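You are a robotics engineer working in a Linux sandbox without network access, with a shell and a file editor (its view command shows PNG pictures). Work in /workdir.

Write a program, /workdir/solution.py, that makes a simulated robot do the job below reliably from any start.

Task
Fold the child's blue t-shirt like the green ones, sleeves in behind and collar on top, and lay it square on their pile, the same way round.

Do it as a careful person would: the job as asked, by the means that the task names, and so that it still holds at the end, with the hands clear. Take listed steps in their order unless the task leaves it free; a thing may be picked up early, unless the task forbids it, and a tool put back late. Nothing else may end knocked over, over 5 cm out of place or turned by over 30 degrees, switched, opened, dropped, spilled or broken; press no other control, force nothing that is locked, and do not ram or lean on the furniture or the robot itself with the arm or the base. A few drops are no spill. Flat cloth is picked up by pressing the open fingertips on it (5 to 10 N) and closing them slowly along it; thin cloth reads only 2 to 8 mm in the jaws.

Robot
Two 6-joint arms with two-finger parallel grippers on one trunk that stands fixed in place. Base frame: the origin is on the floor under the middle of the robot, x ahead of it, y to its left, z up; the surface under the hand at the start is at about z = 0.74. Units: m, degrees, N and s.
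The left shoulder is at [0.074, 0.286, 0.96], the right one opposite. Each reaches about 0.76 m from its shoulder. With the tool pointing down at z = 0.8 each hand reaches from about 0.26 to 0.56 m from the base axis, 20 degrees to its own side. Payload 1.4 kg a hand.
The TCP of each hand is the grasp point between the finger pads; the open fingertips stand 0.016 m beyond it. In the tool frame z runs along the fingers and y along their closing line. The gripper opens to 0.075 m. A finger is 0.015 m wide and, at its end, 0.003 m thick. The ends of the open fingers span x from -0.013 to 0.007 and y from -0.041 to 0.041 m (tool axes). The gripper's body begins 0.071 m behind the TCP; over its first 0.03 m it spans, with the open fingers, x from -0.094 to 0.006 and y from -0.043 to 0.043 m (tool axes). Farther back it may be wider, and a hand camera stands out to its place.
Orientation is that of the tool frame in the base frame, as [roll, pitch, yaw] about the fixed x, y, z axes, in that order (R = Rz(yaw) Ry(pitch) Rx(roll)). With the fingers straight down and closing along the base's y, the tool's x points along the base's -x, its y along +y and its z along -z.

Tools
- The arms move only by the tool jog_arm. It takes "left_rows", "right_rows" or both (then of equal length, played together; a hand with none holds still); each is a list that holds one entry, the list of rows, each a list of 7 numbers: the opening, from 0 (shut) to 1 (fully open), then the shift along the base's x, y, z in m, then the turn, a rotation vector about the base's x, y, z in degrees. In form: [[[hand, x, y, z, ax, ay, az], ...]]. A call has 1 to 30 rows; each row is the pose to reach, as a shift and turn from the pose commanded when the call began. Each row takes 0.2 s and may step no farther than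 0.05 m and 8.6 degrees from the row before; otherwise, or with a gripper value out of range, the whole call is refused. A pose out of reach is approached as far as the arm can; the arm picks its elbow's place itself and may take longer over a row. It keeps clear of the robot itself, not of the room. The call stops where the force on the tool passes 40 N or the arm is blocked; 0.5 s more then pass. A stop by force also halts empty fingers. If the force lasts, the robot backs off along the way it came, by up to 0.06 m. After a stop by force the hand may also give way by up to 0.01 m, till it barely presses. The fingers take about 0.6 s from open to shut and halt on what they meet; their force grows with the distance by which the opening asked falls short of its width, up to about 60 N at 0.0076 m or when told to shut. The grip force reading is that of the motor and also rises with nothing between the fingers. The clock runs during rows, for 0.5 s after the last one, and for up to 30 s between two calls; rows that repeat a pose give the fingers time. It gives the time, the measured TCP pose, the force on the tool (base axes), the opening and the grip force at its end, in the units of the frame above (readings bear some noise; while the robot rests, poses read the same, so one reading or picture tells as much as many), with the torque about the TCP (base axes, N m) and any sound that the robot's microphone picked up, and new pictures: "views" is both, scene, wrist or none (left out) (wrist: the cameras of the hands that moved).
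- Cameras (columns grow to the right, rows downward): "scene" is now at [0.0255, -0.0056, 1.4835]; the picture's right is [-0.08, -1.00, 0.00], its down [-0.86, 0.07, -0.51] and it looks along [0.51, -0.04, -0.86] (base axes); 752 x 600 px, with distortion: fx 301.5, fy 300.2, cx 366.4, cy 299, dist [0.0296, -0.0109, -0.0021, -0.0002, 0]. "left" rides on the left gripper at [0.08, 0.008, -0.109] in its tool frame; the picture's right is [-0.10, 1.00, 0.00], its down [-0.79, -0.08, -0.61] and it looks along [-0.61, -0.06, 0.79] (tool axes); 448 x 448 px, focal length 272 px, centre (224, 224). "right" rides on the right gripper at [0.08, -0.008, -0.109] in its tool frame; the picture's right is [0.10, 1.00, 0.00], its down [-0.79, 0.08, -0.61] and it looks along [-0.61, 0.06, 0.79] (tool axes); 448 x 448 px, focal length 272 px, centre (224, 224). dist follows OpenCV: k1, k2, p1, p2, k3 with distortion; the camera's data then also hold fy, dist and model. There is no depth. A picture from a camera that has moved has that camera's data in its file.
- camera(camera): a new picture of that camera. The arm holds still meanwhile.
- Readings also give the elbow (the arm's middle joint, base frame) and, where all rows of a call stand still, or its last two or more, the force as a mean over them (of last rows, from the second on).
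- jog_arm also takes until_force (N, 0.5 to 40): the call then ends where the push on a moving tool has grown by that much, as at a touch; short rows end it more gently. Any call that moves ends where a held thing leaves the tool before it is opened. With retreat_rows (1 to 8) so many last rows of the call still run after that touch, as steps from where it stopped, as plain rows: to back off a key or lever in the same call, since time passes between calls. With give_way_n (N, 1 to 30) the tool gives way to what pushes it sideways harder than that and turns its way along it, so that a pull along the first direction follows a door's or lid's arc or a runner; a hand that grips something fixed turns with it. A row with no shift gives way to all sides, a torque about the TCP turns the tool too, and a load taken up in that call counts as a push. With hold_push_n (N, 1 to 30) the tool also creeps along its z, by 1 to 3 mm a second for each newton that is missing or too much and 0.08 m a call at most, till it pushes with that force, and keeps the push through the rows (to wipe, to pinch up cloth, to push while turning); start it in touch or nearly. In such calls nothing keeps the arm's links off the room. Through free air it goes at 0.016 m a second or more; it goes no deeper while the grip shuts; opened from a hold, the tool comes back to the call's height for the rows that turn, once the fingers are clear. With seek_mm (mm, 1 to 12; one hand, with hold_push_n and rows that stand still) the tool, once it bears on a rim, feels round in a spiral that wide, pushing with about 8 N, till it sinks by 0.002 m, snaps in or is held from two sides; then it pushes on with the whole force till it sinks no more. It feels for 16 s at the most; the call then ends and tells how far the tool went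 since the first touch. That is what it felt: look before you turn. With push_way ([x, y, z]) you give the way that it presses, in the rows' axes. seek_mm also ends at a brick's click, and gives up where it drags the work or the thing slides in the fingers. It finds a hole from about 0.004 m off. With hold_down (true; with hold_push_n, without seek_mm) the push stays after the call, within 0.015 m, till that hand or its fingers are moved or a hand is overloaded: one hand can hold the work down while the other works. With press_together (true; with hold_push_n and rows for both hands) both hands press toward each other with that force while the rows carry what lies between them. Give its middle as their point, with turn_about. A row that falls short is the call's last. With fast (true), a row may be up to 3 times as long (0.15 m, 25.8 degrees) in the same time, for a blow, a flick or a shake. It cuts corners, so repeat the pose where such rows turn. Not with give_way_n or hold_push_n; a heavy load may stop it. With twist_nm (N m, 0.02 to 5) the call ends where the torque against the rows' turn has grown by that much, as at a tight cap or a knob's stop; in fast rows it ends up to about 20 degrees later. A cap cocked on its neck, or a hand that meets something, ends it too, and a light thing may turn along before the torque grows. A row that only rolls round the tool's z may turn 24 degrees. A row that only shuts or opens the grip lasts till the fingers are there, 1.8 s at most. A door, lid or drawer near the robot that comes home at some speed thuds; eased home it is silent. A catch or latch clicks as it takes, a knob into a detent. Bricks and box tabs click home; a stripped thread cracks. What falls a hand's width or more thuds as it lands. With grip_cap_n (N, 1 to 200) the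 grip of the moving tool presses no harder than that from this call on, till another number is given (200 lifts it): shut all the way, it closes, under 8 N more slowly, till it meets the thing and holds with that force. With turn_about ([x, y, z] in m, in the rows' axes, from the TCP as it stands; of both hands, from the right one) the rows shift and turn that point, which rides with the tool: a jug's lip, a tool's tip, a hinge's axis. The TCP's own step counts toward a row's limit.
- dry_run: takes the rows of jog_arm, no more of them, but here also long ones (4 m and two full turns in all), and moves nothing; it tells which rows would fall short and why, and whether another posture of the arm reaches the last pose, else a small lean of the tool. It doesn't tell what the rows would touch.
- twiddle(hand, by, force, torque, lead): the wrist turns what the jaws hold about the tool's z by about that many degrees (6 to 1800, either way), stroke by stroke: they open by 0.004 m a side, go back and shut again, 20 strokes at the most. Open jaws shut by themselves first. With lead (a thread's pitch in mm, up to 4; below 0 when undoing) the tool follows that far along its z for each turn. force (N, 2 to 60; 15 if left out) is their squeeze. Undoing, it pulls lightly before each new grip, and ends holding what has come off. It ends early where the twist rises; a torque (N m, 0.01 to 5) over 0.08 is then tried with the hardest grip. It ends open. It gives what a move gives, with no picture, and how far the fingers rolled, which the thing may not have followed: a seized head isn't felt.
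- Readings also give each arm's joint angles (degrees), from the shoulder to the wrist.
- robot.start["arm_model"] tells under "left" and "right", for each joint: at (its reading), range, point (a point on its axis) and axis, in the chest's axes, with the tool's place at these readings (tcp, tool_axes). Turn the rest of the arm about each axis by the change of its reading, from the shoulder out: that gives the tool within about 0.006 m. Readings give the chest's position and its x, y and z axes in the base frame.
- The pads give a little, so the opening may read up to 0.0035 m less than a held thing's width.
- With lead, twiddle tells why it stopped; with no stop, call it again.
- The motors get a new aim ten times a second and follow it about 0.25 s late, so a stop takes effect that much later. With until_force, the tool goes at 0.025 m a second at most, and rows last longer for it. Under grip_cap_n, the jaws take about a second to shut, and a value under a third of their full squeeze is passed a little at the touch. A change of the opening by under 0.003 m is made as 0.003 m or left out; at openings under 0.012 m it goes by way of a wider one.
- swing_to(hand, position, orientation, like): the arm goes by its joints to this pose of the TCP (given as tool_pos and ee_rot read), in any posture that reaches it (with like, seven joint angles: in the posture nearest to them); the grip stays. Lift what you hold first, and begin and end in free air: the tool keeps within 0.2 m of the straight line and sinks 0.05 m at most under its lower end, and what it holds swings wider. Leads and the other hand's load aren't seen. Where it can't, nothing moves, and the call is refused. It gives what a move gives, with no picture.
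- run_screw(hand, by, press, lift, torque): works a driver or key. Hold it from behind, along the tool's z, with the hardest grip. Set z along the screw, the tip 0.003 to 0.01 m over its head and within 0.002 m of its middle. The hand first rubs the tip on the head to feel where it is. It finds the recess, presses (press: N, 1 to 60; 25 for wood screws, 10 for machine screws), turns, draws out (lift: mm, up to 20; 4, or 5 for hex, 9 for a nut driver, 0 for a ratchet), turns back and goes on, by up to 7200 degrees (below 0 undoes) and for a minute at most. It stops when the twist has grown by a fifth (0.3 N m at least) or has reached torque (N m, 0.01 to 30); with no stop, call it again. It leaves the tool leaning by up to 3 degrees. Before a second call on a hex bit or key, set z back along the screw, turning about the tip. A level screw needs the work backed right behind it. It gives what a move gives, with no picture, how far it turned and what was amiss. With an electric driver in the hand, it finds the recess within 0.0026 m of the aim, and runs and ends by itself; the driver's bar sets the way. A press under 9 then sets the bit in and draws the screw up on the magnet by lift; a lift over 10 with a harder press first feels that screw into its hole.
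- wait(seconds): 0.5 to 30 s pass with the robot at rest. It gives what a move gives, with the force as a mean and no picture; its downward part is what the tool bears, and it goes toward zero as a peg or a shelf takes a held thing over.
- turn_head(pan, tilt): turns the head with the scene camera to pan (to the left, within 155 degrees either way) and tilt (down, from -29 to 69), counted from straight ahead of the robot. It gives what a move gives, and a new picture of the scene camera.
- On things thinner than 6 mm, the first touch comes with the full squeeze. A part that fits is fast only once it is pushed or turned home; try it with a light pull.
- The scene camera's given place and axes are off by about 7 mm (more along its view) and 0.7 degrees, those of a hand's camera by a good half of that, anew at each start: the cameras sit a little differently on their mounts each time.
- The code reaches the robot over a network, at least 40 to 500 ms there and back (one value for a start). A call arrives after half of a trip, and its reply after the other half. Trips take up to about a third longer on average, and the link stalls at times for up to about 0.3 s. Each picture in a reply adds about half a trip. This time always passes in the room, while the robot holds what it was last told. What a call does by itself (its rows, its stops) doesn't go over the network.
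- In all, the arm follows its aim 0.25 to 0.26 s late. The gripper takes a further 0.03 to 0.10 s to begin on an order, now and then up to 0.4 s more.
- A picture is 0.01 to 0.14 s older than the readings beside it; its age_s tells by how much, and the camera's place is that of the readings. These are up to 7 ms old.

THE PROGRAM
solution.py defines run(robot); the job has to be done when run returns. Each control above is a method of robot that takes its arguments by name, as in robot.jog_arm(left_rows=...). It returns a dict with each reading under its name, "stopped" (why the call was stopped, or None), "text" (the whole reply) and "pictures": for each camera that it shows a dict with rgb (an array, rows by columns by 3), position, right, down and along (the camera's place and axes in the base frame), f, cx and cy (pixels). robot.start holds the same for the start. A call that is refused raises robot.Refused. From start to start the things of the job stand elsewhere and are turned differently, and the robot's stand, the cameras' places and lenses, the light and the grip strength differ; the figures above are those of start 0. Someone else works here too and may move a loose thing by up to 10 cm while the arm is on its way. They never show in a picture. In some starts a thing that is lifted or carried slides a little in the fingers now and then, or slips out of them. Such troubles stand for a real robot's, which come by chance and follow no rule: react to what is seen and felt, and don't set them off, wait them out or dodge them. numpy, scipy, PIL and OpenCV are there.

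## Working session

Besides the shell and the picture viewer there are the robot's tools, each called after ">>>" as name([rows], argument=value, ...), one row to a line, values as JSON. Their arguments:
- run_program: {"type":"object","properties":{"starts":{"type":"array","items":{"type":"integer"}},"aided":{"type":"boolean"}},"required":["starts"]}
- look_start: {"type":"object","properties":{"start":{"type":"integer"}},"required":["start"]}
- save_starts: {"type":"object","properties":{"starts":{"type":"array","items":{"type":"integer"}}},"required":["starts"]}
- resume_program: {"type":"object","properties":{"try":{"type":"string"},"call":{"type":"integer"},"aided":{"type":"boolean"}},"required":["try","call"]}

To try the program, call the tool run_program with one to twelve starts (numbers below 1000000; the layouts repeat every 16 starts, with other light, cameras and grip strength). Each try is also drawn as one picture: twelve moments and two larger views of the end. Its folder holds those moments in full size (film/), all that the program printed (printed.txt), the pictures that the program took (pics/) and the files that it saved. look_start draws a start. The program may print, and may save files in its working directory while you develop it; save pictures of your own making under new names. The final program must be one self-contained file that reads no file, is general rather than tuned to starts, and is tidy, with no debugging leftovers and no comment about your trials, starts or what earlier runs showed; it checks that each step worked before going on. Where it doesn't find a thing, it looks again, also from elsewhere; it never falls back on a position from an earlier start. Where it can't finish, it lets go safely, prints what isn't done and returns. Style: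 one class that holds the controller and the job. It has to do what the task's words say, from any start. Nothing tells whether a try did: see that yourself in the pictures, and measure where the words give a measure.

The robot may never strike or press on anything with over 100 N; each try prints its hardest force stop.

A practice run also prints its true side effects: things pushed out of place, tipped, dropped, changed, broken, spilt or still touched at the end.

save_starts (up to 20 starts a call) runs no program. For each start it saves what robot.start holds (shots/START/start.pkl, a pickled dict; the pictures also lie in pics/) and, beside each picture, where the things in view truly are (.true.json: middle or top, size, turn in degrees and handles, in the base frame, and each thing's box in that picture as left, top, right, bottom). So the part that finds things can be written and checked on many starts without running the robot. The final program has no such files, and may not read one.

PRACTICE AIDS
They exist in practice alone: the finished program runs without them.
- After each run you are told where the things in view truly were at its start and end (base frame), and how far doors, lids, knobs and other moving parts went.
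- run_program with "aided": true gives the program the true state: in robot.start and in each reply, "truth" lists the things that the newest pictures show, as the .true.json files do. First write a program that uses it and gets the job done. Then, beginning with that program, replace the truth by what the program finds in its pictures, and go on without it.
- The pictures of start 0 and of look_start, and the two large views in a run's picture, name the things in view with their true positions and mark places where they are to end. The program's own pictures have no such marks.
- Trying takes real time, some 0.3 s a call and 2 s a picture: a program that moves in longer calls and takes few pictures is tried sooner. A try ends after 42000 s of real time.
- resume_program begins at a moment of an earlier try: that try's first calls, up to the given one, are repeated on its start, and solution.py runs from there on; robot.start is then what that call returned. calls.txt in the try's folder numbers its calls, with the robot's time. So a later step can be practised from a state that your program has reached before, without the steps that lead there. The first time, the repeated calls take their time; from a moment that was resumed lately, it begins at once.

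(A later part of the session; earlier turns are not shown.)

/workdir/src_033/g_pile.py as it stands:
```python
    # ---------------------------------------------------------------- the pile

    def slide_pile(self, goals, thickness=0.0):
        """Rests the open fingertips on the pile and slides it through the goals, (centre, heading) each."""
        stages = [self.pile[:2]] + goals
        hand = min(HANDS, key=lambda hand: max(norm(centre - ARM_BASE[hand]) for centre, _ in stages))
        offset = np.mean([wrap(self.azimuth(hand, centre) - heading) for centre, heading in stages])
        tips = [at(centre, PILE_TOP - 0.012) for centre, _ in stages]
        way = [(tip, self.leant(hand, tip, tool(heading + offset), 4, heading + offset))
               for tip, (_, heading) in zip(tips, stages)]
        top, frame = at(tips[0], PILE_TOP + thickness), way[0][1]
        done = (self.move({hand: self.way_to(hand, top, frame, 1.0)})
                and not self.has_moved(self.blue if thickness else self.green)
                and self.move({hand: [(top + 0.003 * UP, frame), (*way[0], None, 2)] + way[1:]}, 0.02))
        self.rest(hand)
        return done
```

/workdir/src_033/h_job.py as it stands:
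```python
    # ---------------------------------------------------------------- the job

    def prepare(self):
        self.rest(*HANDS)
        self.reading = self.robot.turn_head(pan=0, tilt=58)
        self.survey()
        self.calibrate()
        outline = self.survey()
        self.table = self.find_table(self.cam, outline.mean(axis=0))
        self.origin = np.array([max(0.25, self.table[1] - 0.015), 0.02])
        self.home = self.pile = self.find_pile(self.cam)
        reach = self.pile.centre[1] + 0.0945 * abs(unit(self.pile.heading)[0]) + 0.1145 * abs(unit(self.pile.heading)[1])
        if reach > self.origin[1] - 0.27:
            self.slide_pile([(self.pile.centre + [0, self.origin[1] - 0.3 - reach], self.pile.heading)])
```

```bash
cd /workdir && cat src/c_sight.py
```

```text
    # ---------------------------------------------------------------- seeing

    @staticmethod
    def corrected(cam, error):
        twist = Rotation.from_rotvec(error[3:]).as_matrix()
        return dict(cam, position=cam["position"] + error[:3],
                    **{axis: twist @ cam[axis] for axis in ("right", "down", "along")})

    def look(self):
        return self.corrected(self.robot.camera(camera="scene")["pictures"]["scene"], self.camera_error)

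    @staticmethod
    def channels(cam):
        return np.moveaxis(cv2.GaussianBlur(cam["rgb"].astype(np.float32), (0, 0), 0.7), 2, 0)

    def blue(self, cam):
        r, g, b = self.channels(cam)
        return (b - r > 0.12 * (b + r) + 3) & (b > g)

    def green(self, cam):
        r, g, b = self.channels(cam)
        mask = (g - r > 0.07 * (g + r) + 2) & (g - b > 0.07 * (g + b) + 2)
        return cv2.morphologyEx(mask.astype(np.uint8), cv2.MORPH_OPEN, np.ones((3, 3), np.uint8)) > 0

    @staticmethod
    def contour(mask):
        """The border of the largest patch in pixels, or None."""
        found, _ = cv2.findContours(mask.astype(np.uint8), cv2.RETR_EXTERNAL, cv2.CHAIN_APPROX_NONE)
        largest = max(found, key=cv2.contourArea, default=None)
        return largest[:, 0] if largest is not None and cv2.contourArea(largest) > 300 else None

    def outline(self, cam, z=TABLE + 0.005):
        border = self.contour(self.blue(cam))
        return None if border is None else on_plane(cam, border, z)

    @staticmethod
    def top_view(cam, centre, heading, size, z, cell=0.002):
        """The picture as seen from above, with the heading up; size is (length, width)."""
        along, across = np.meshgrid(*(np.arange(s / 2, -s / 2, -cell) for s in size), indexing="ij")
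        ground = centre + along[..., None] * unit(heading) + across[..., None] * unit(heading + 90)
        pixels = project(cam, np.dstack([ground, np.full(along.shape, z)])).astype(np.float32)
        return cv2.remap(np.ascontiguousarray(cam["rgb"]), pixels[..., 0], pixels[..., 1],
                         cv2.INTER_CUBIC).astype(np.float32)

    @staticmethod
    def rectangle(points):
        """Centre, heading of the long side, length and width of the rectangle that most points lie on."""
        centre, size, heading = cv2.minAreaRect(points.astype(np.float32))

        def misfit(x):
            local = np.abs((points - x[:2]) @ axes(x[2]))
            return (local - x[3:] / 2).max(axis=1)

        x = least_squares(misfit, [*centre, heading, *size], loss="cauchy", f_scale=0.003,
                          x_scale=[0.01, 0.01, 3, 0.01, 0.01]).x
        if x[3] < x[4]:
            x[2:] = x[2] + 90, x[4], x[3]
        return x[:2], wrap(x[2], 180), x[3], x[4]

    @staticmethod
    def extent(points, heading):
        """Centre, length and width of the box round the points, with half a pixel added on every side."""
        low, high = (points @ axes(heading)).min(axis=0), (points @ axes(heading)).max(axis=0)
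        return axes(heading) @ (low + high) / 2, *(high - low + 0.004)

    def find_table(self, cam, inside):
        """The table's near edge as (inward heading, distance from the origin), or None.

        It is the straight step from dark to light that lies nearest to the point inside.
        """
        cell, steps = 0.005, []
        for heading in np.arange(-70, 70.1, 1.0):
            view = self.top_view(cam, inside - unit(heading) * 0.26, heading, (0.4, 0.8), TABLE, cell)
            level = np.log(view.mean(axis=2) + 10)
            step = np.clip(level[:-3] - level[3:], -0.25, 0.25).mean(axis=1)
            steps += [(step[k], heading, 0.06 + (k + 1.5) * cell) for k in np.flatnonzero(step > 0.13)]
        if not steps:
            return None
        nearest = min(gap for _, _, gap in steps)
        _, heading, gap = max(step for step in steps if step[2] < nearest + 0.02)
        return heading, inside @ unit(heading) - gap

    def find_pile(self, cam, expected=None):
        """The place of the green shirts, or None: a box that covers all the green and none of the bare table."""
        green = self.green(cam)
        patches, _ = cv2.findContours(green.astype(np.uint8), cv2.RETR_EXTERNAL, cv2.CHAIN_APPROX_NONE)
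        patches = [patch[:, 0] for patch in patches if len(patch) > (20 if expected else 150)]
        if not patches:
            return None
        seen = np.concatenate(patches)
        seen = seen[np.linspace(0, len(seen) - 1, 120).astype(int)]
        cloth = cv2.morphologyEx((green | self.blue(cam)).astype(np.uint8), cv2.MORPH_CLOSE, np.ones((5, 5), np.uint8))
        bare = cv2.distanceTransform(1 - cloth, cv2.DIST_L2, 5)
        ring = self.resample(np.array([[1, 1], [1, -1], [-1, -1], [-1, 1]]) * FOLDED / 2, 60)

        def misfit(x):
            rim = x[:2] + (ring - [0.006, 0]) @ axes(x[2]).T
            pixels = project(cam, [at(p, z) for z in (TABLE + 0.002, PILE_TOP - 0.004) for p in rim])
            hull = cv2.convexHull(pixels.astype(np.float32))
            return np.r_[[max(0, -cv2.pointPolygonTest(hull, pixel, True)) for pixel in seen.tolist()],
                         map_coordinates(bare, pixels.T[::-1], order=1, mode="nearest")]

        def slope(x):
            return np.transpose([(misfit(x + d) - misfit(x - d)) / (2 * d.sum()) for d in np.diag([0.001, 0.001, 0.3])])

        centre, _, heading = cv2.minAreaRect(on_plane(cam, seen, TABLE + 0.03).astype(np.float32))
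        starts = ([[*expected.centre, expected.heading]] if expected else []) + [[*centre, heading + k] for k in (0, 90)]
        fits = [least_squares(misfit, start, slope, loss="soft_l1", f_scale=1.5, x_scale=[0.01, 0.01, 3])
                for start in starts]
        x = min(fits, key=lambda fit: fit.cost - (30 if expected and fit is fits[0] else 0)).x
        if expected:
            wrong_way = abs(wrap(x[2] - expected.heading)) > 90
        else:
            view = self.top_view(cam, x[:2], x[2], (FOLDED[0] - 0.06, 0.11), PILE_TOP - 0.01)[..., 1]
            detail = np.abs(cv2.GaussianBlur(view, (0, 0), 1.5) - cv2.GaussianBlur(view, (0, 0), 5))
            wrong_way = detail[-25:].mean() > detail[:25].mean()
        return Place(x[:2] - 0.012 * wrong_way * unit(x[2]), wrap(x[2] + 180 * wrong_way + 1.5))

    def survey(self, z=TABLE + 0.005):
        """Looks with the hands at rest; gives the shirt's outline."""
        self.rest(*HANDS)
        self.cam = self.look()
        return self.outline(self.cam, z)

    def has_moved(self, colour):
        """Whether the colour now shows where it did not at the last survey."""
        before = cv2.dilate(colour(self.cam).astype(np.uint8), np.ones((9, 9), np.uint8))
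        return np.count_nonzero(colour(self.look()) & (before == 0)) > 250

    def shows_print(self, cam):
        """Whether there is a light picture within the blue."""
        blue = self.blue(cam)
        border = self.contour(blue)
        if border is None:
            return False
        inner = cv2.erode(cv2.fillPoly(np.zeros(blue.shape, np.uint8), [border], 1), np.ones((5, 5), np.uint8)) > 0
        red = self.channels(cam)[0]
        return np.count_nonzero(inner & ~blue & (red > 1.8 * np.median(red[blue]))) > 40

    @staticmethod
    def pointing(cam, tip, frame):
        """The fingertips' pixel and the way that they point in the picture."""
        way = project(cam, tip) - project(cam, tip - 0.04 * frame[:, 2])
        return project(cam, tip), way / norm(way)

    def stands_out(self, hand, tip, frame):
        """Whether the camera would see the fingertips well ahead of the rest of the hand."""
        (pixel, way), balls = self.pointing(self.cam, tip, frame), self.balls(hand, tip, frame)[2:]
        offsets = (project(self.cam, balls[:, :3]) - pixel) * norm(tip - self.cam["position"]) / self.cam["f"]
        return ((norm(offsets) > balls[:, 3] + 0.09) | (offsets @ way < -balls[:, 3])).all()

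    def find_fingertips(self, cam, tip, frame):
        """The shut fingertips' foremost point in the tool frame and its pixel, or None; the last survey is the backdrop."""
        expected, way = self.pointing(cam, tip, frame)
        grid = np.stack(np.meshgrid(*(c + np.arange(-24, 24.1, 0.25) for c in expected)), -1).astype(np.float32)
        ratio = cam["rgb"].max(axis=2).astype(np.float32) / np.maximum(self.cam["rgb"].max(axis=2), 1)
        shade = cv2.remap(ratio, grid[..., 0], grid[..., 1], cv2.INTER_LINEAR)
        dark, light = np.percentile(shade, [2, 70])
        mask = (shade < (dark + light) / 2) & (norm(grid - expected) < 24)
        count, labels = cv2.connectedComponents(mask.astype(np.uint8))
        if count < 2 or dark > 0.6 * light:
            return None
        shank = norm(grid - expected + 12 * way) < 12
        pixels = grid[labels == max(range(1, count), key=lambda k: np.count_nonzero(shank & (labels == k)))]
        corner = np.clip((project(cam, tip + 0.006 * frame[:, 0]) - expected) @ way, -1, 1)
        return np.array([0.006 * corner, 0, -0.003]), pixels[pixels @ way > (pixels @ way).max() - 1.5].mean(axis=0)

    def show_hand(self, hand):
        """Shows the fingertips to the scene camera before a plain backdrop; gives poses, points and pixels."""
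        level = self.cam["rgb"].max(axis=2)
        plain = (level > 0.55 * np.median(level)) & ~self.blue(self.cam) & ~self.green(self.cam)
        plain = cv2.erode(plain.astype(np.uint8), np.ones((25, 25), np.uint8))
        shifts, seen = sorted(np.mgrid[-8:9, -8:9].reshape(2, -1).T * 0.025, key=norm), []
        for x, y, heading, lean in POSTURES:
            for tip in (at(shift + [x, y * SIDE[hand]], 0.85) for shift in shifts):
                if tip[0] < 0.27 or not map_coordinates(plain, project(self.cam, tip)[::-1, None], order=0)[0]:
                    continue
                pose = tip, self.leant(hand, tip, tool(heading * SIDE[hand], lean))
                way = {hand: [(*pose, 0.0), (*pose, 0.0, 2)]}
                if self.slack(hand, *pose) > 3 and self.stands_out(hand, *pose) and self.is_free(way):
                    if self.move(way) and (found := self.find_fingertips(self.look(), *self.pose(hand))):
                        seen.append((self.pose(hand), *found))
                    break
        self.rest(hand)
        return seen

    def calibrate(self):
        """Fits the scene camera's mounting error and the errors of the joints' readings."""
        seen = {hand: self.show_hand(hand) for hand in HANDS}

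        def misfit(x):
            self.camera_error, self.joint_error = x[:6], dict(zip(HANDS, x[6:].reshape(2, 6)))
            cam, parts = self.corrected(self.cam, x[:6]), [x / ([0.007] * 3 + [0.01] * 3 + [3, 3, 5, 8, 4, 4] * 2)]
            for hand in HANDS:
                for pose, point, pixel in seen[hand]:
                    tip, frame = self.converted(hand, pose, 1)
                    parts.append(project(cam, tip + frame @ point) - pixel)
                for tip in (at(ARM_BASE[hand] + [reach, 0], TABLE) for reach in (0.32, 0.42)):
                    parts.append((self.converted(hand, (tip, tool()), 1)[0] - tip) / [0.008, 0.008, 0.0015])
            return np.concatenate(parts)

        x = np.zeros(18)
        for loss in ("soft_l1", "cauchy"):
            x = least_squares(misfit, x, loss=loss, f_scale=2, x_scale=[0.01] * 6 + [1] * 12).x
        misfit(x)
        self.aim = {hand: self.converted(hand, self.aim[hand], 1) for hand in HANDS}
```

```bash
cd /workdir && cat src/d_fit.py src/e_spread.py
```

```text
    # ---------------------------------------------------------------- reading the shirt's outline

    @staticmethod
    def resample(outline, count):
        ring = np.r_[outline, outline[:1]]
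        walked = np.r_[0, np.cumsum(norm(np.diff(ring, axis=0)))]
        marks = np.linspace(0, walked[-1], count, endpoint=False)
        return np.c_[np.interp(marks, walked, ring[:, 0]), np.interp(marks, walked, ring[:, 1])]

    @staticmethod
    def distance_field(polygon, cell=0.004, reach=0.6):
        """A function that tells how far points (complex numbers) lie outside the polygon; negative inside."""
        origin, size = polygon.mean(axis=0) - reach, int(2 * reach / cell)
        corners = np.round((polygon - origin) / cell * 16).astype(np.int32)
        mask = cv2.fillPoly(np.zeros((size, size), np.uint8), [corners], 1, shift=4)
        field = (cv2.distanceTransform(1 - mask, cv2.DIST_L2, 5) - cv2.distanceTransform(mask, cv2.DIST_L2, 5)
                 + mask) * np.float32(cell)
        shift = np.complex64(complex(*(origin - cell / 2)))

        def distance(points):
            index = (points - shift) * np.float32(1 / cell)
            return field[np.clip(index.imag, 0, size - 1).astype(np.int32),
                         np.clip(index.real, 0, size - 1).astype(np.int32)]
        return distance

    def explain(self, outline, folds):
        """Ways in which the pattern, folded so many times, could give the outline: costs and landmarks, best first.

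        A guess holds the pattern's place, turn and shrinking, and each fold's direction and offset from the hull.
        """
        middle = outline.mean(axis=0)
        rim = (self.resample(outline - middle, 60) @ [1, 1j]).astype(np.complex64)
        in_pattern, in_outline = self.distance_field(PATTERN), self.distance_field(outline - middle)
        marks = (PATTERN @ [1, 1j]).astype(np.complex64)
        directions = np.exp(1j * np.radians(np.arange(360)))
        support = (((outline - middle) @ [1, 1j])[:, None] / directions).real.max(axis=0).astype(np.float32)

        def judge(x):
            place, spin = x[:, :1] + 1j * x[:, 1:2], np.exp(1j * x[:, 2:3])
            long, wide = 1 - np.abs(x[:, 3:4]), 1 - np.abs(x[:, 4:5])
            lines = [(np.exp(1j * x[:, k:k + 1]), x[:, k + 1:k + 2] + support[
                np.round(np.degrees(x[:, k:k + 1])).astype(int) % 360]) for k in range(5, 5 + 2 * folds, 2)]

            def outside(points, lines):
                if not lines:
                    local = (points - place) * spin.conj()
                    return in_pattern(local.real / long + 1j * (local.imag / wide))
                normal, offset = lines[-1]
                beyond = (points * normal.conj()).real - offset
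                return np.maximum(beyond, np.minimum(outside(points, lines[:-1]),
                                                     outside(points - 2 * beyond * normal, lines[:-1])))

            found = place + spin * (marks.real * long + 1j * (marks.imag * wide))
            for normal, offset in lines:
                found = found - 2 * np.maximum((found * normal.conj()).real - offset, 0) * normal
            cost = (np.log1p((outside(rim, lines) / 0.008) ** 2).mean(axis=1)
                    + 0.3 * np.log1p((np.maximum(in_outline(found), 0) / 0.01) ** 2).mean(axis=1)
                    + 0.1 * ((x[:, 3] / 0.08) ** 2 + (x[:, 4] / 0.14) ** 2) + FOLD_COST * folds)
            return cost, found

        random = np.random.default_rng(0)
        count = (1500, 6000, 14000, 14000)[folds]
        hull = cv2.convexHull(outline.astype(np.float32))[:, 0] @ [1, 1j]
        sides = np.roll(hull, -1) - hull
        x = np.zeros((count, 5 + 2 * folds), np.float32)
        x[:, :2] = random.normal(0, 0.06 if folds else 0.02, (count, 2))
        x[:, 2] = random.uniform(0, 2 * np.pi, count)
        x[:, 5::2] = random.choice(np.angle(sides / 1j), (count, folds), p=np.abs(sides) / np.abs(sides).sum())
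        spread = np.array([0.02, 0.02, 0.12, 0.03, 0.04] + [0.08, 0.005] * folds, np.float32)
        cost = judge(x)[0]
        for keep, rounds, size in ((count // 4, 8, 1.2), (count // 12, 25, 0.8), (200, 60, 0.5), (60, 120, 0.2)):
            best = np.argsort(cost)[:keep]
            x, cost = x[best], cost[best]
            for _ in range(rounds):
                step = random.standard_normal(x.shape, np.float32) * (random.random(x.shape) < 0.5)
                trial = x + step * spread * np.float32(size)
                new = judge(trial)[0]
                x[new < cost], cost = trial[new < cost], np.minimum(new, cost)
        cost, found = judge(x[np.argsort(cost)])
        return cost, np.dstack([found.real, found.imag]) + middle

    def guesses(self, outline):
        """Weights and landmarks of the likely ways in which the shirt lies, best first."""
        cost, marks = (np.concatenate(part) for part in zip(*(self.explain(outline, folds) for folds in range(4))))
        best = np.argsort(cost)[:80]
        weights = np.exp((cost.min() - cost[best]) / 0.05)
        return weights / weights.sum(), marks[best]

    def corners(self, outline):
        """The outline's outward corners, each with the bearing in which it points."""
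        ring = self.resample(outline, int(cv2.arcLength(outline.astype(np.float32), True) / 0.004))
        behind, ahead = np.roll(ring, 7, axis=0), np.roll(ring, -7, axis=0)
        chord, bulge = ahead - behind, ring - (ahead + behind) / 2
        outward = np.c_[chord[:, 1], -chord[:, 0]] * np.sign(cv2.contourArea(ring.astype(np.float32), True))
        height = (bulge * outward).sum(axis=1) / np.maximum(norm(chord), 1e-6)
        found = []
        for k in np.argsort(-height):
            if height[k] > 0.005 and all(norm(ring[k] - p) > 0.035 for p, _ in found):
                found.append((ring[k], bearing(outward[k])))
        return found

    def holds_to_try(self, outline):
        """Pairs of corners to hang the shirt from, best first, each with the chance that it is the hem."""
        worth = np.zeros((len(PATTERN), len(PATTERN)))
        for first, second, value in ((HEM, NECK + SLEEVE + CUFF, 0.2), (NECK, SLEEVE + CUFF, 0.3),
                                     ([1, 2], [4, 7, 8], 0.5), ([7, 8], [5], 0.5), ([4], [5], 1.0)):
            worth[np.ix_(first, second)] = worth[np.ix_(second, first)] = value
        weights, marks = self.guesses(outline)
        weights = weights * np.clip((cv2.contourArea(outline.astype(np.float32)) - 0.035) / 0.03, 0, 1)
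        corners, pairs = self.corners(outline), []
        there = [np.exp(-(norm(marks - p) / 0.045) ** 2) for p, _ in corners]
        for (a, at_a), (b, at_b) in itertools.combinations(zip(corners, there), 2):
            span = norm(a[0] - b[0])
            both = at_a[:, :, None] * at_b[:, None, :]
            hem = weights @ np.maximum(both[:, 4, 5], both[:, 5, 4])
            value = weights @ (both * worth).max(axis=(1, 2)) + 0.5 * span + self.random.normal(0, 0.01)
            again = all(min(norm(p - q) for q in self.released.values()) < 0.05 for p, _ in (a, b))
            if span > 0.09:
                pairs.append((value - 0.25 * (again and hem < 0.5), hem, (a, b)))
        return [pair[1:] for pair in sorted(pairs, key=lambda pair: -pair[0])]


    def fit_flat(self, outline):
        """Neck and heading of the shirt lying flat with its collar near, and the share of its outline that fits."""
        start = PATTERN - [PATTERN[0, 0], 0]
        edge = np.roll(start, -1, axis=0) - start

        def misfit(x, points):
            along, across = ((points - x[:2]) @ axes(x[2])).T
            offset = np.c_[along / (1 + x[3]), (across - x[5] * along) / (1 + x[4])][:, None] - start
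            share = np.clip((offset * edge).sum(axis=2) / norm(edge) ** 2, 0, 1)
            return np.r_[norm(offset - share[..., None] * edge).min(axis=1), 0.1 * x[3:]]

        def fit(points, centre, heading):
            return min((least_squares(misfit, [*(centre + across * unit(heading + 90)), heading + twist, 0, 0, 0],
                                      loss="cauchy", f_scale=0.005, x_scale=[0.01, 0.01, 3, 0.03, 0.03, 0.05],
                                      args=[points]) for twist in (-10, 10) for across in (-0.02, 0.02)),
                       key=lambda result: result.cost).x

        rim = self.resample(outline, 400)
        whole = fit(rim[::2], self.extent(outline, self.heading)[0] - 0.21 * unit(self.heading), self.heading)
        neck = fit(rim[np.argsort(norm(rim - whole[:2]))[:44]], whole[:2], whole[2])[:2]
        waist = whole[:2] + axes(whole[2]) @ [0.33, 0.33 * whole[5]]
        return neck, bearing(waist - neck), np.mean(misfit(whole, rim)[:-3] < 0.012)
    # ---------------------------------------------------------------- spreading the shirt out

    def spot(self, along, across=0.0):
        """A place on the table, counted from where the collar of the flat shirt belongs."""
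        return self.origin + along * unit(self.heading) + across * unit(self.heading + 90)

    def room(self, p):
        """How far a place lies inside the table's near edge."""
        return p @ unit(self.table[0]) - self.table[1]

    def both(self, stages, splay=45, lean=0):
        """Ways for two hands from (middle, height, bearing from right to left, gap) for each stage.

        With no splay the hands head toward each other; it turns them away from the robot.
        """
        ways = {hand: [] for hand in HANDS}
        for (middle, z, line, gap), hand in itertools.product(stages, HANDS):
            tip = at(middle + SIDE[hand] * gap / 2 * unit(line), z)
            own = self.azimuth(hand, tip)
            heading = own + np.clip(wrap(line - 90 - SIDE[hand] * (90 - splay) - own), -105, 105)
            ways[hand].append((tip, self.leant(hand, tip, tool(heading, lean))))
        return ways

    def plan_hold(self, left, right):
        """Pinching poses at two corners, the way from there up to the hang, and its gap; or None."""
        places = {hand: p - 0.011 * unit(outward) for hand, (p, outward) in zip(HANDS, (left, right))}
        across = self.heading + 90
        line = across + wrap(bearing(places["left"] - places["right"]) - across)
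        if abs(line - across) > 115 or any(self.room(p) < 0.012 or self.covers_pile(p, 0.03) for p in places.values()):
            return None
        options = [self.grips(hand, places[hand], outward, line - 90 - SIDE[hand] * 70)
                   for hand, (_, outward) in zip(HANDS, (left, right))]
        start, gap = (places["left"] + places["right"]) / 2, max(norm(places["left"] - places["right"]), 0.16)
        lift = self.both([(start + (self.spot(0.08) - start) * share, z, line + (across - line) * share, gap)
                          for share, z in ((0.4, 0.92), (0.8, 1.05), (1, HANG))])
        tries = 0
        for pair in sorted(itertools.product(*options), key=lambda pair: pair[0][0] + pair[1][0]):
            poses = {hand: pose for hand, (_, pose) in zip(HANDS, pair)}
            if self.clearance(poses) < 0.01 + 0.004 * tries:
                continue
            up = {hand: [(tip + 0.06 * UP, frame)] + lift[hand] for hand, (tip, frame) in poses.items()}
            if self.can_pinch(poses, up):
                return poses, up, gap
            tries += 1
            if tries == 8:
                break
        return None

    def tighten(self, stage, gap, step, limit, splay=45):
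        """Moves the hands apart till the cloth holds them back; gives the gap at which it is just taut."""
        while gap < limit:
            gap += step
            if not self.carry(self.both([(*stage, gap)], splay)):
                return None
            measured = norm(self.tip("left")[:2] - self.tip("right")[:2])
            if gap - measured > 0.006:
                return measured - 0.35 * (gap - measured) - 0.006
        return gap

    def put_down(self):
        """Lays whatever the hands still hold on the middle of the table and lets go."""
        idle = [hand for hand in HANDS if not self.holds(hand)]
        busy = [hand for hand in HANDS if hand not in idle]
        if idle:
            self.move({hand: [(self.aim[hand][0] + 0.01 * UP, self.aim[hand][1], 0.5, 3)] for hand in idle})
            self.rest(*idle)
        if len(busy) == 2:
            gap = max(0.16, norm(self.tip("left") - self.tip("right")) - 0.03)
            if min(self.tip(hand)[2] for hand in HANDS) > 0.85:
                self.move(self.both([(self.spot(0.3), TABLE + 0.03, self.heading + 90, gap)]))
        elif busy and self.tip(busy[0])[2] > 0.85:
            hand = busy[0]
            stages = [at(self.spot(0.12, -0.1 * SIDE[hand]), 1.1), at(self.spot(0.22, 0.18 * SIDE[hand]), TABLE + 0.03)]
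            self.move({hand: [(tip, tool(self.azimuth(hand, tip))) for tip in stages]})
        if busy:
            self.let_go({hand: np.zeros(2) for hand in busy}, 0.5)

    def hang(self, poses, up, gap):
        """Hangs the shirt taut between the hands; gives their gap, or None with the hands empty."""
        stage = (self.spot(0.08), HANG, self.heading + 90)
        if self.pinch(poses) and self.carry(up) and (gap := self.tighten(stage, gap - 0.01, 0.035, 0.54)):
            return gap
        self.put_down()
        return None

    def lay_away(self, gap):
        """Lowers the hanging shirt near the table's edge and draws it out, so that its near side ends on top."""
        stages = [(-0.08, HANG), (-0.08, 1.13), (0.09, 0.99), (0.26, 0.855), (0.365, 0.78), (0.4, TABLE + 0.018)]
        if not self.carry(self.both([(self.spot(along), z, self.heading + 90, gap) for along, z in stages]), 0.04):
            return self.put_down()
        self.let_go({hand: 0.028 * unit(self.heading + 50 * SIDE[hand]) for hand in HANDS})
        return True

    def lay_turned(self, gap):
        """Lays the shirt down a quarter turn round, so that the hands can change over."""
        stages = [(self.spot(0.13, 0.08), 1.14, self.heading + 125), (self.spot(0.16, 0.19), 1.04, self.heading + 148),
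                  (self.spot(0.175, 0.11), 0.88, self.heading + 158),
                  (self.spot(0.18, 0.02), TABLE + 0.022, self.heading + 165)]
        if not self.carry(self.both([(*stage, gap) for stage in stages], 70), 0.04):
            return self.put_down()
        self.let_go({"right": 0.025 * unit(self.heading - 45)})
        tip, frame = self.aim["left"]
        self.move({"left": [(tip + at(0.12 * unit(self.heading - 87), 0), frame)]}, 0.04)
        self.let_go({"left": 0.025 * unit(self.heading - 115)})
        return True

    def drag_in(self, outline):
        """Draws the shirt by one hand to where both can reach it."""
        corners = self.corners(outline)
        for k, hand in itertools.product(self.random.permutation(len(corners)), self.random.permutation(HANDS)):
            p, outward = corners[k]
            p = p - 0.02 * unit(outward)
            for _, (tip, frame) in self.grips(hand, p, outward, self.azimuth(hand, p))[:1]:
                pose = (at(p, PILE_TOP) if self.covers_pile(p) else tip, frame)
                up = {hand: [(pose[0] + 0.06 * UP, pose[1]), (at(self.spot(0.12), 1.1), tool(-40 * SIDE[hand]))]}
                if self.room(p) > 0.012 and self.can_pinch({hand: pose}, up):
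                    if self.pinch({hand: pose}, 0.6):
                        self.move(up)
                    return self.put_down()
        return None

    def turn_over(self, outline, changing):
        """Hangs the shirt from its best two corners and lays it down again.

        Gives "laid" when it was laid from its hem with the back up, "turned" when the hands have to change over.
        """
        if self.covers_pile(outline, -0.02).any():
            return self.drag_in(outline)
        if changing:
            corners = self.corners(outline)
            holds = [(1.0, [min(corners, key=lambda corner: norm(corner[0] - p))
                            for p in (self.released["right"], self.released["left"])])]
        else:
            holds = [(hem, sorted(pair, key=lambda corner: -corner[0] @ unit(self.heading + 90))[::way])
                     for hem, pair in self.holds_to_try(outline)[:8] for way in (1, -1)]
        for hem, pair in holds:
            if plan := self.plan_hold(*pair):
                break
        else:
            return None if changing else self.drag_in(outline)
        if not (gap := self.hang(*plan)):
            return None
        if hem < 0.3 or not 0.22 < gap < 0.33:
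            self.lay_away(gap)
        elif self.shows_print(self.look()):
            return "turned" if self.lay_turned(gap) else None
        elif self.lay_away(gap):
            return "laid"
        return None
```

```bash
cd /workdir && cat src/f_fold.py src/g_pile.py
```

```text
    # ---------------------------------------------------------------- folding

    def farthest(self, outline, neck, heading, way, reach):
        """The outline's point on the table that lies farthest that way; all as (along, across) from the neck."""
        local = (outline - neck) @ axes(heading)
        local = local[(self.room(outline) > 0.005) & (local[:, 0] > reach[0]) & (local[:, 0] < reach[1])]
        return local[np.argmax(local @ way)] if len(local) else np.zeros(2)

    def fold_over(self, p, q, heading):
        """Pinches the cloth's edge at p, or as near as can be reached, and turns it over to q."""
        hands = sorted(HANDS, key=lambda hand: max(norm(p - ARM_BASE[hand]), norm(q - ARM_BASE[hand])))
        angles, rise = np.linspace(0, np.pi, 7)[1:], 0.27 * norm(q - p)
        for back, hand in itertools.product(np.arange(0, 0.07, 0.005), hands):
            start = p - back * unit(heading)
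            for cost, (tip, frame) in self.grips(hand, start, heading + 90, heading)[:1]:
                arc = [at(start + (q - p) * share, TABLE + 0.01 + rise * (height + 0.11 * share))
                       for share, height in zip((1 - np.cos(angles)) / 2, np.sin(angles))]
                level = tool(bearing(frame[:2, 1]) - 90)
                way = {hand: [(point, self.leant(hand, point, level)) for point in arc]}
                if cost < 60 and self.can_pinch({hand: (tip, frame)}, way):
                    if self.pinch({hand: (tip, frame)}) and self.carry(way, 0.035):
                        self.let_go({hand: 0.032 * (q - p) / norm(q - p)})
                        return True
                    return self.put_down()
        return None

    def flap(self, outline, neck, heading, side, sleeve):
        """Where to pinch a sleeve or a hem corner, and where to lay it, as (along, across) from the neck."""
        if sleeve:
            p = self.farthest(outline, neck, heading, [-0.35, side], (0.03, 0.2)) + [0.005, -0.008 * side]
            return p, np.array([p[0] - 0.015, 2 * SLEEVE_FOLD * side - p[1]])
        p = self.farthest(outline, neck, heading, [0.6, side], (0.33, 0.5)) - [0.014, 0.005 * side]
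        return p, np.array([p[0], (2 * HEM_FOLD - 0.143) * side])

    FLAPS = [(1, False), (1, True), (-1, False), (-1, True)]

    def fold_sides(self, outline, neck, heading):
        """Folds each hem corner and sleeve over the back; gives the outline of the strip, or None."""
        for side, sleeve in self.FLAPS:
            for miss in range(3):
                p, q = self.flap(outline, neck, heading, side, sleeve)
                if side * p[1] < 0.105:
                    break
                p = p - [0, 0.006 * miss * side]
                done = self.fold_over(neck + axes(heading) @ p, neck + axes(heading) @ q, heading)
                before, outline = outline, self.survey()
                if outline is None or not done and norm(outline.mean(axis=0) - before.mean(axis=0)) > 0.025:
                    return None
                if done and side * self.flap(outline, neck, heading, side, sleeve)[0][1] < side * p[1] - 0.015:
                    break
            else:
                return None
        _, length, width = self.extent(outline, self.rectangle(outline)[1])
        return outline if length > 0.38 and width < FOLDED[1] + 0.04 else None

    def facing(self, middle, z, heading, gap, inward, lean=28):
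        """Poses of two hands that hold the ends of an edge, turned inward by that angle from the heading."""
        poses = {}
        for hand in HANDS:
            tip = at(middle + SIDE[hand] * gap / 2 * unit(heading + 90), z)
            poses[hand] = (tip, self.leant(hand, tip, tool(heading - inward * SIDE[hand], lean)))
        return poses

    @staticmethod
    def chain(stages):
        return {hand: [stage[hand] for stage in stages] for hand in HANDS}

    def corner_poses(self, places, heading, inward):
        """Pinching poses of two hands that face each other, leant till there is room between them."""
        for lean in range(28, 43, 2):
            poses = {}
            for hand, p in places.items():
                way = heading - inward * SIDE[hand]
                poses[hand] = (at(p, TABLE), self.leant(hand, at(p, TABLE), tool(way, lean), 4, way))
            if self.clearance(poses) > 0.014:
                break
        return poses

    def fold_collar(self, outline, deeper):
        """Turns the collar half of the strip over onto the hem half; gives its heading, or None."""
        middle, heading, _, _ = self.rectangle(outline)
        heading = self.heading + wrap(heading - self.heading, 180)
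        along, across = axes(heading).T
        neck = middle + along * ((outline - middle) @ along).min()
        places = {hand: outline[np.argmax(outline @ (SIDE[hand] * across - 0.7 * along))]
                  - 0.011 * SIDE[hand] * across + (0.007 + deeper) * along for hand in HANDS}
        start = (places["left"] + places["right"]) / 2
        gap, inset = norm(places["left"] - places["right"]) + 0.004, (start - neck) @ along
        rise = self.chain([self.facing(start + ahead * along, TABLE + z, heading, gap, inward, 32)
                           for ahead, z, inward in ((0.015, 0.04, 105), (0.05, 0.1, 95), (0.11, 0.15, 90))])
        if not (self.pinch(self.corner_poses(places, heading, 115), 0.55, 4) and self.carry(rise, 0.04)):
            return self.put_down()
        seen = self.outline(self.look())
        reach = (outline - neck) @ along
        drawn = 0 if seen is None else np.clip(np.percentile(reach, 96) - np.percentile((seen - neck) @ along, 96), 0, 0.06)
        hem = self.extent(outline[reach > reach.max() - 0.08], heading)[0] + 0.04 * along
        end = hem + (0.012 - inset - drawn) * along
        fall = self.chain([self.facing(end - short * along, TABLE + z, heading, gap, inward) for short, z, inward
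                           in ((0.18, 0.165, 90), (0.08, 0.12, 85), (0.015, 0.06, 80), (0, 0.035, 80))])
        if not self.carry(fall, 0.035):
            return self.put_down()
        self.let_go({hand: 0.022 * along + 0.008 * SIDE[hand] * across for hand in HANDS}, 0.3)
        return heading

    def measure(self, outline, heading):
        """The folded shirt's place near that heading, its length and width, and how well it fills their box."""
        heading += wrap(cv2.minAreaRect(outline.astype(np.float32))[2] - heading, 90)
        centre, length, width = self.extent(outline, heading)
        filled = cv2.contourArea(outline.astype(np.float32)) / ((length - 0.004) * (width - 0.004))
        return Place(centre, heading), np.array([length, width]), filled

    def is_neat(self, outline, heading):
        """Whether the shirt is a square packet of the green ones' size with its front up."""
        _, size, filled = self.measure(outline, heading)
        return np.abs(size - FOLDED).max() < 0.024 and filled > 0.82 and self.shows_print(self.cam)

    def fold(self, outline, neck, heading):
        """Folds the flat shirt; gives the packet's heading, or None."""
        outline = self.fold_sides(outline, neck, heading)
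        for miss in range(3):
            if outline is None or self.rectangle(outline)[2] < 0.38:
                break
            if (heading := self.fold_collar(outline, 0.005 * miss)) is not None:
                return heading
            outline = self.survey()
        return None

    # ---------------------------------------------------------------- the pile

    def watch_pile(self):
        """Finds the pile in the last survey. Where someone else has moved it, its home moves along."""
        found = self.find_pile(self.cam, self.pile) or self.pile
        shift, twist = found.centre - self.pile.centre, wrap(found.heading - self.pile.heading)
        if norm(shift) > 0.03:
            self.home = Place(self.home.centre + shift, self.home.heading + twist)
        self.pile = found

    def covers_pile(self, points, margin=0.0):
        """Which points lie over the pile."""
        return (np.abs((points - self.pile.centre) @ axes(self.pile.heading)) < FOLDED / 2 + margin).all(axis=-1)

    def slide_pile(self, goals, cover=0.0):
        """Rests the open fingertips on the pile and slides it through the goals; gives where it should be."""
        last = goals[-1].centre - ([self.pile] + goals)[-2].centre
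        stages = [self.pile, *goals, Place(goals[-1].centre + 0.01 * last / max(norm(last), 0.01), goals[-1].heading)]
        hand = min(HANDS, key=lambda hand: max(norm(stage.centre - ARM_BASE[hand]) for stage in stages))
        offset = np.mean([wrap(self.azimuth(hand, centre) - heading) for centre, heading in stages])
        way = [(tip, self.leant(hand, tip, tool(heading + offset), 4, heading + offset))
               for centre, heading in stages for tip in [at(centre, PILE_TOP - 0.012 + cover / 4)]]
        top, frame = at(self.pile.centre, PILE_TOP + cover), way[0][1]
        if not self.move({hand: self.way_to(hand, top, frame, 1.0)}) or self.has_moved(self.blue if cover else self.green):
            return None
        self.move({hand: [(top + 0.003 * UP, frame), (*way[0], None, 2)] + way[1:]}, 0.02)
        return goals[-1]

    def push_pile(self, goal):
        """Pushes the lowest shirt toward the goal with the open fingertips at one edge; gives where it should be."""
        centre, heading = self.pile
        shift, wanted = goal.centre - centre, wrap(goal.heading - heading)
        face = round(wrap(bearing(shift) - heading - wanted / 2) / 90)
        slant = wrap(bearing(shift) - heading - 90 * face)
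        twist = np.clip(np.clip(0.8 * wanted, 2 * (slant - 27), 2 * (slant + 27)), wanted - 16, wanted + 16)
        twist = np.clip(twist, -70 * norm(shift), 70 * norm(shift))
        slip = np.clip(slant - twist / 2, -27, 27)
        way = unit(heading + twist / 2 + 90 * face + slip)
        shift = way * (shift @ way)
        depth, span = FOLDED[face % 2] / 2, FOLDED[1 - face % 2] / 2
        aside = np.clip(-depth * math.tan(math.radians(slip)) - 0.012 * math.radians(twist) / norm(shift),
                        0.055 - span, span - 0.055)
        for part, (facing, lean, edge), hand in itertools.product(
                (1, 0.6, 0.3), ((180, -10, 0.006), (0, 42, 0.004)), HANDS):
            poses = []
            for share, back in ((0, 0.035), (0, 0), (part / 2, 0), (part, 0), (part, 0.03)):
                inward = heading + 90 * face + twist * share
                tip = at(centre + shift * share + axes(inward) @ [-depth - edge - back, aside], TABLE + 0.012)
                poses.append((tip, self.leant(hand, tip, tool(inward + facing, lean), 2, inward + facing)))
            over = self.way_to(hand, poses[0][0] + 0.05 * UP, poses[0][1], 1.0)
            if norm(shift) > 0.02 and self.is_free({hand: over + poses}):
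                if not self.move({hand: over}) or self.has_moved(self.blue):
                    return None
                self.move({hand: poses + [(poses[-1][0] + 0.09 * UP, poses[-1][1])]}, 0.02)
                return Place(centre + shift * part, heading + twist * part)
        return self.slide_pile([Place(goal.centre, goal.heading - np.clip(wanted, -15, 15))], 0.025)

    def bring_pile(self, goal, arrived, via=lambda: []):
        """Moves the pile toward goal() till it has arrived, looking after each move; tells whether it has."""
        for _ in range(6):
            if arrived():
                break
            u, v = project(self.cam, at(self.pile.centre, PILE_TOP)).astype(int)
            if self.green(self.cam)[max(v - 18, 0):v + 18, max(u - 18, 0):u + 18].mean() > 0.9:
                expected = self.slide_pile(via() + [goal()])
            else:
                expected = self.push_pile(goal())
            self.survey()
            if expected:
                self.pile = self.find_pile(self.cam, expected) or expected
            else:
                self.watch_pile()
        return arrived()

    def park_pile(self):
        """Takes the pile out of the room that the shirt needs."""
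        across = unit(self.heading + 90)

        def intrusion():
            half = np.abs(across @ axes(self.pile.heading)) @ FOLDED / 2
            return (self.pile.centre - self.origin) @ across + half + 0.26

        def goal():
            centre = self.pile.centre - (intrusion() + 0.03) * across
            return Place(centre + unit(self.table[0]) * max(0.13 - self.room(centre), 0), self.pile.heading)

        return self.bring_pile(goal, lambda: intrusion() < 0)

    def fetch_pile(self, packet, length):
        """Slides the pile to just in front of the folded shirt, the same way round."""
        along, across = axes(packet.heading).T
        goal = Place(packet.centre - along * (length / 2 + FOLDED[0] / 2 + 0.04), packet.heading)

        def arrived():
            ahead, aside = (self.pile.centre - goal.centre) @ axes(goal.heading)
            return -0.025 < ahead < 0.01 and abs(aside) < 0.03 and abs(wrap(self.pile.heading - goal.heading)) < 10

        def via():
            aside = (self.pile.centre - goal.centre) @ across
            return [Place(goal.centre + across * np.sign(aside) * 0.24, goal.heading)] if abs(aside) > 0.2 else []

        return self.room(goal.centre) > 0.03 and self.bring_pile(lambda: goal, arrived, via)

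    def return_pile(self):
        return self.bring_pile(lambda: self.home, lambda: norm(self.pile.centre - self.home.centre) < 0.028
                               and abs(wrap(self.pile.heading - self.home.heading)) < 23)

    def draw_on(self, outline, packet, deeper):
        """Takes the folded shirt by the corners of its fold and draws it over the pile; tells whether it held."""
        along, across = axes(packet.heading).T
        places = {hand: outline[np.argmax(outline @ (SIDE[hand] * across - along))]
                  - 0.018 * SIDE[hand] * across + (0.008 + deeper) * along for hand in HANDS}
        start, gap = (places["left"] + places["right"]) / 2, norm(places["left"] - places["right"]) + 0.002
        ahead, heading = unit(self.pile.heading), self.pile.heading
        end = self.pile.centre + axes(heading) @ ((start - packet.centre) @ axes(packet.heading) + [0.012, 0])
        way = self.chain([self.facing(middle, z, heading, gap, 90) for middle, z, heading in (
            (start, TABLE + 0.03, packet.heading), (start - 0.02 * along, PILE_TOP + 0.04, packet.heading),
            (end + 0.14 * ahead, PILE_TOP + 0.07, heading), (end + 0.06 * ahead, PILE_TOP + 0.06, heading),
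            (end + 0.003 * ahead, PILE_TOP + 0.035, heading), (end, PILE_TOP + 0.012, heading))])
        if not (self.pinch(self.corner_poses(places, packet.heading, 90), 0.7, 4) and self.carry(way, 0.027)):
            return self.put_down()
        self.let_go({hand: 0.02 * SIDE[hand] * across - 0.005 * ahead for hand in HANDS}, 0.45)
        return True

    def stack(self, heading):
        """Gets the folded shirt onto the pile; tells whether it was drawn on."""
        for miss in range(3):
            self.watch_pile()
            if (outline := self.outline(self.cam, TABLE + 0.012)) is None or self.covers_pile(outline, -0.02).any():
                return False
            packet, size, _ = self.measure(outline, heading)
            if size.max() > 0.28 or not self.fetch_pile(packet, size[0]):
                return False
            if (outline := self.outline(self.cam, TABLE + 0.012)) is None:
                return False
            seen = self.measure(outline, heading)[0]
            drawn = norm(seen.centre - packet.centre) < 0.015 and self.draw_on(outline, seen, 0.005 * miss)
            self.survey()
            if drawn:
                found = self.find_pile(self.cam, self.pile)
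                if found and norm(found.centre - self.pile.centre) > 0.015:
                    self.pile = found
                return True
        return False

    def lies_square(self):
        """Whether the shirt lies neatly on the pile, edge over edge."""
        if (outline := self.outline(self.cam, PILE_TOP + 0.012)) is None:
            return False
        local = (outline - self.pile.centre) @ axes(self.pile.heading)
        edges = np.r_[local.max(axis=0), -local.min(axis=0)] - np.tile(FOLDED / 2, 2)
        return np.abs(edges).max() < 0.025 and self.is_neat(outline, self.pile.heading)
```

```bash
cd /workdir && cat src/h_job.py; cat dev/mk2.py dev/u4.py dev/ed.py; ls src dev
```

```text
    # ---------------------------------------------------------------- the job

    def prepare(self):
        """Finds the shirt, the pile and the table; tells whether all are there."""
        self.rest(*HANDS)
        for pan, tilt in VIEWS:
            self.reading = self.robot.turn_head(pan=pan, tilt=tilt)
            outline = self.survey()
            if outline is not None and self.find_pile(self.cam) and self.find_table(self.cam, outline.mean(axis=0)):
                break
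        else:
            return False
        self.calibrate()
        if (outline := self.find_shirt()) is None:
            return False
        self.table = self.find_table(self.cam, outline.mean(axis=0))
        self.home = self.pile = self.find_pile(self.cam)
        if not (self.table and self.pile):
            return False
        self.origin = np.array([max(0.29, self.table[1] + 0.02), 0.0])
        return True

    def find_shirt(self):
        """The shirt's outline; looks a second time if it doesn't show."""
        outline = self.survey()
        return self.survey() if outline is None else outline

    def spread(self):
        """Hangs and lays the shirt till it lies flat, back up and collar near; gives outline, neck and heading."""
        state = None
        for _ in range(TURNS):
            if self.find_shirt() is None:
                return None
            self.watch_pile()
            self.park_pile()
            if (outline := self.outline(self.cam)) is None:
                continue
            if state == "laid" and not self.shows_print(self.cam):
                neck, heading, fit = self.fit_flat(outline)
                if fit > 0.85 and norm(neck - self.origin) < 0.08:
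                    return outline, neck, heading
            state = self.turn_over(outline, state == "turned")
        return None

    def work(self):
        """Does the job; gives what is left undone."""
        if not self.prepare():
            return ["the blue shirt, the green pile or their table was not found"]
        undone = []
        for attempts_left in range(ATTEMPTS - 1, -1, -1):
            undone = ["the shirt is not folded, and not on the pile"]
            if not (flat := self.spread()) or (heading := self.fold(*flat)) is None:
                continue
            outline = self.survey(TABLE + 0.012)
            if outline is None or attempts_left and not self.is_neat(outline, heading):
                continue
            undone = ["the shirt is not on the pile"]
            if self.stack(heading):
                undone = [] if self.lies_square() else ["the shirt does not lie neat and square on the pile"]
            if not undone:
                break
        self.survey()
        self.watch_pile()
        return undone + ([] if self.return_pile() else ["the pile is not back in its place"])
"""mk2.py EXPERIMENT [TRY CALL]: builds solution.py from src + devtools + experiment"""
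import sys,glob,pickle,os,numpy as np
src=''.join(open(f).read() for f in sorted(glob.glob('/workdir/src/[a-y]_*.py'))); head=''
if len(sys.argv)>2:
    tr,call=sys.argv[2:4]; D=f'/workdir/runs/{tr}/'
    t=[float(l.split()[1]) for l in open(D+'calls.txt') if l.split()[0]==call][0]
    if os.path.exists(D+'state.pkl'):
        S=[]; f=open(D+'state.pkl','rb')
        while f.peek(1): S.append(pickle.load(f))
        ts=max(s[0] for s in S if s[0]<=t+0.06); d=[s for s in S if s[0]==ts][-1][1]
    else:
        st=min((eval(l) for l in open(D+'state.txt')),key=lambda s:abs(s['t']-t)); ts=st['t']
        d=dict(aim={h:tuple(map(np.array,v)) for h,v in st['cmd'].items()},opening=st['open'],camera_error=np.array(st['fix']),tip_offset={h:np.array(v) for h,v in st['off'].items()})
    print('resume',t,ts); head=f'STATE={pickle.dumps(d).hex()!r}\n'
open('/workdir/solution.py','w').write(head+src+open('/workdir/dev/devtools.py').read()+open('/workdir/dev/'+sys.argv[1]).read())
import traceback
PILES=[(0.497,-0.509),(0.137,-0.625),(0.497,-0.482),(0.537,-0.32),(0.49,-0.297),(0.67,-0.06),(0.505,-0.413),(0.48,-0.357),(0.503,-0.494),(0.462,-0.37),(0.451,-0.463),(0.421,-0.469),(0.536,-0.441),(0.538,-0.224),(0.424,-0.464),(0.498,-0.471)]
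class J(ShirtFolder):
    v=(0.097,0.089,-0.015)
    def plan_hold(j,a,b):
        r=super().plan_hold(a,b); K=getattr(j.robot,'K',np.zeros((5,3))); print('   plan',a[0],b[0],bool(r),[int(np.argmin(norm(K[:,:2]-c[0]))) for c in (a,b)],[round(float(norm(K[:,:2]-c[0]).min()),3) for c in (a,b)]); return r
    def flap(j,O,neck,hd,side,sleeve):
        p,q=super().flap(O,neck,hd,side,sleeve)
        return p,(np.array([p[0]+j.v[2],2*j.v[0]*side-p[1]]) if sleeve else np.array([p[0],(2*j.v[1]-0.143)*side]))
def logged(name,args=False):
    f=getattr(ShirtFolder,name)
    def g(j,*a):
        r=f(j,*a); print(name.upper(),[x for x in a if not callable(x) and (not isinstance(x,np.ndarray) or x.size<4)] if args else '',r if not isinstance(r,np.ndarray) else r.shape); return r
    setattr(J,name,g)
for n in('turn_over','fit_flat','fold_sides','fold_collar','measure','is_neat','lies_square','stack','draw_on','fetch_pile','return_pile','find_pile'): logged(n)
for n in('fold_over','push_pile','slide_pile'): logged(n,True)
def run(robot):
    global ATTEMPTS
    ATTEMPTS=1; j=begin(robot,J)
    pr=j.prepare
    def prepare():
        r=pr(); lay=int(np.argmin(norm(np.array(PILES)-j.pile.centre))); 
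        k={0:0,2:1,3:2,4:3,6:4,7:5,8:6,9:7,10:8,11:9,12:10,13:11,14:8,15:9}.get(lay,0)
        if k<8: j.v=((0.092,0.102)[k%2],(0.085,0.093)[k//2%2],(0,-0.03)[(k//4+k)%2])
        elif k>=10: j.FLAPS=[(1,True),(1,False),(-1,True),(-1,False)]
        print('VARIANT',lay,j.v,j.FLAPS[0],'table',j.table); return r
    j.prepare=prepare
    try: print('UNDONE',j.work(),j.pile,j.home)
    except Exception: print(traceback.format_exc())
def sub(f,a,b):
    f='/workdir/src/'+f; s=open(f).read(); assert s.count(a)==1,(f,a,s.count(a)); open(f,'w').write(s.replace(a,b))
def between(f,a,b,new):
    f='/workdir/src/'+f; s=open(f).read(); i=s.index(a); k=s.index(b,i) if b else len(s); open(f,'w').write(s[:i]+new+s[k:])
dev:
base.py
cal1.py
cal2.py
cal3.py
cal4.py
cal5.py
cal6.py
cal7.py
chk.py
chk2.py
chk3.py
chk4.py
chk5.py
contact.py
devtools.py
e1.py
e10.py
e11.py
e12.py
e13.py
e14.py
e15.py
e16.py
e2.py
e3.py
e4.py
e5.py
e6.py
e7.py
e8.py
e9.py
ed.py
f1.py
f2.py
f3.py
f4.py
f5.py
f6.py
f7.py
f8.py
fit1.py
fl.py
flat.py
g0.py
g1.py
g2.py
g3.py
kin.py
lanes.py
lib.py
mk.py
mk2.py
mock.py
off.py
pf.py
sh.py
states.py
t1.py
t2.py
tr.py
u1.py
u2.py
u3.py
u4.py
v1.py
v2.py
v3.py
v4.py
viz.py

src:
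a_head.py
b_arms.py
c_sight.py
d_fit.py
e_spread.py
f_fold.py
g_pile.py
h_job.py
```

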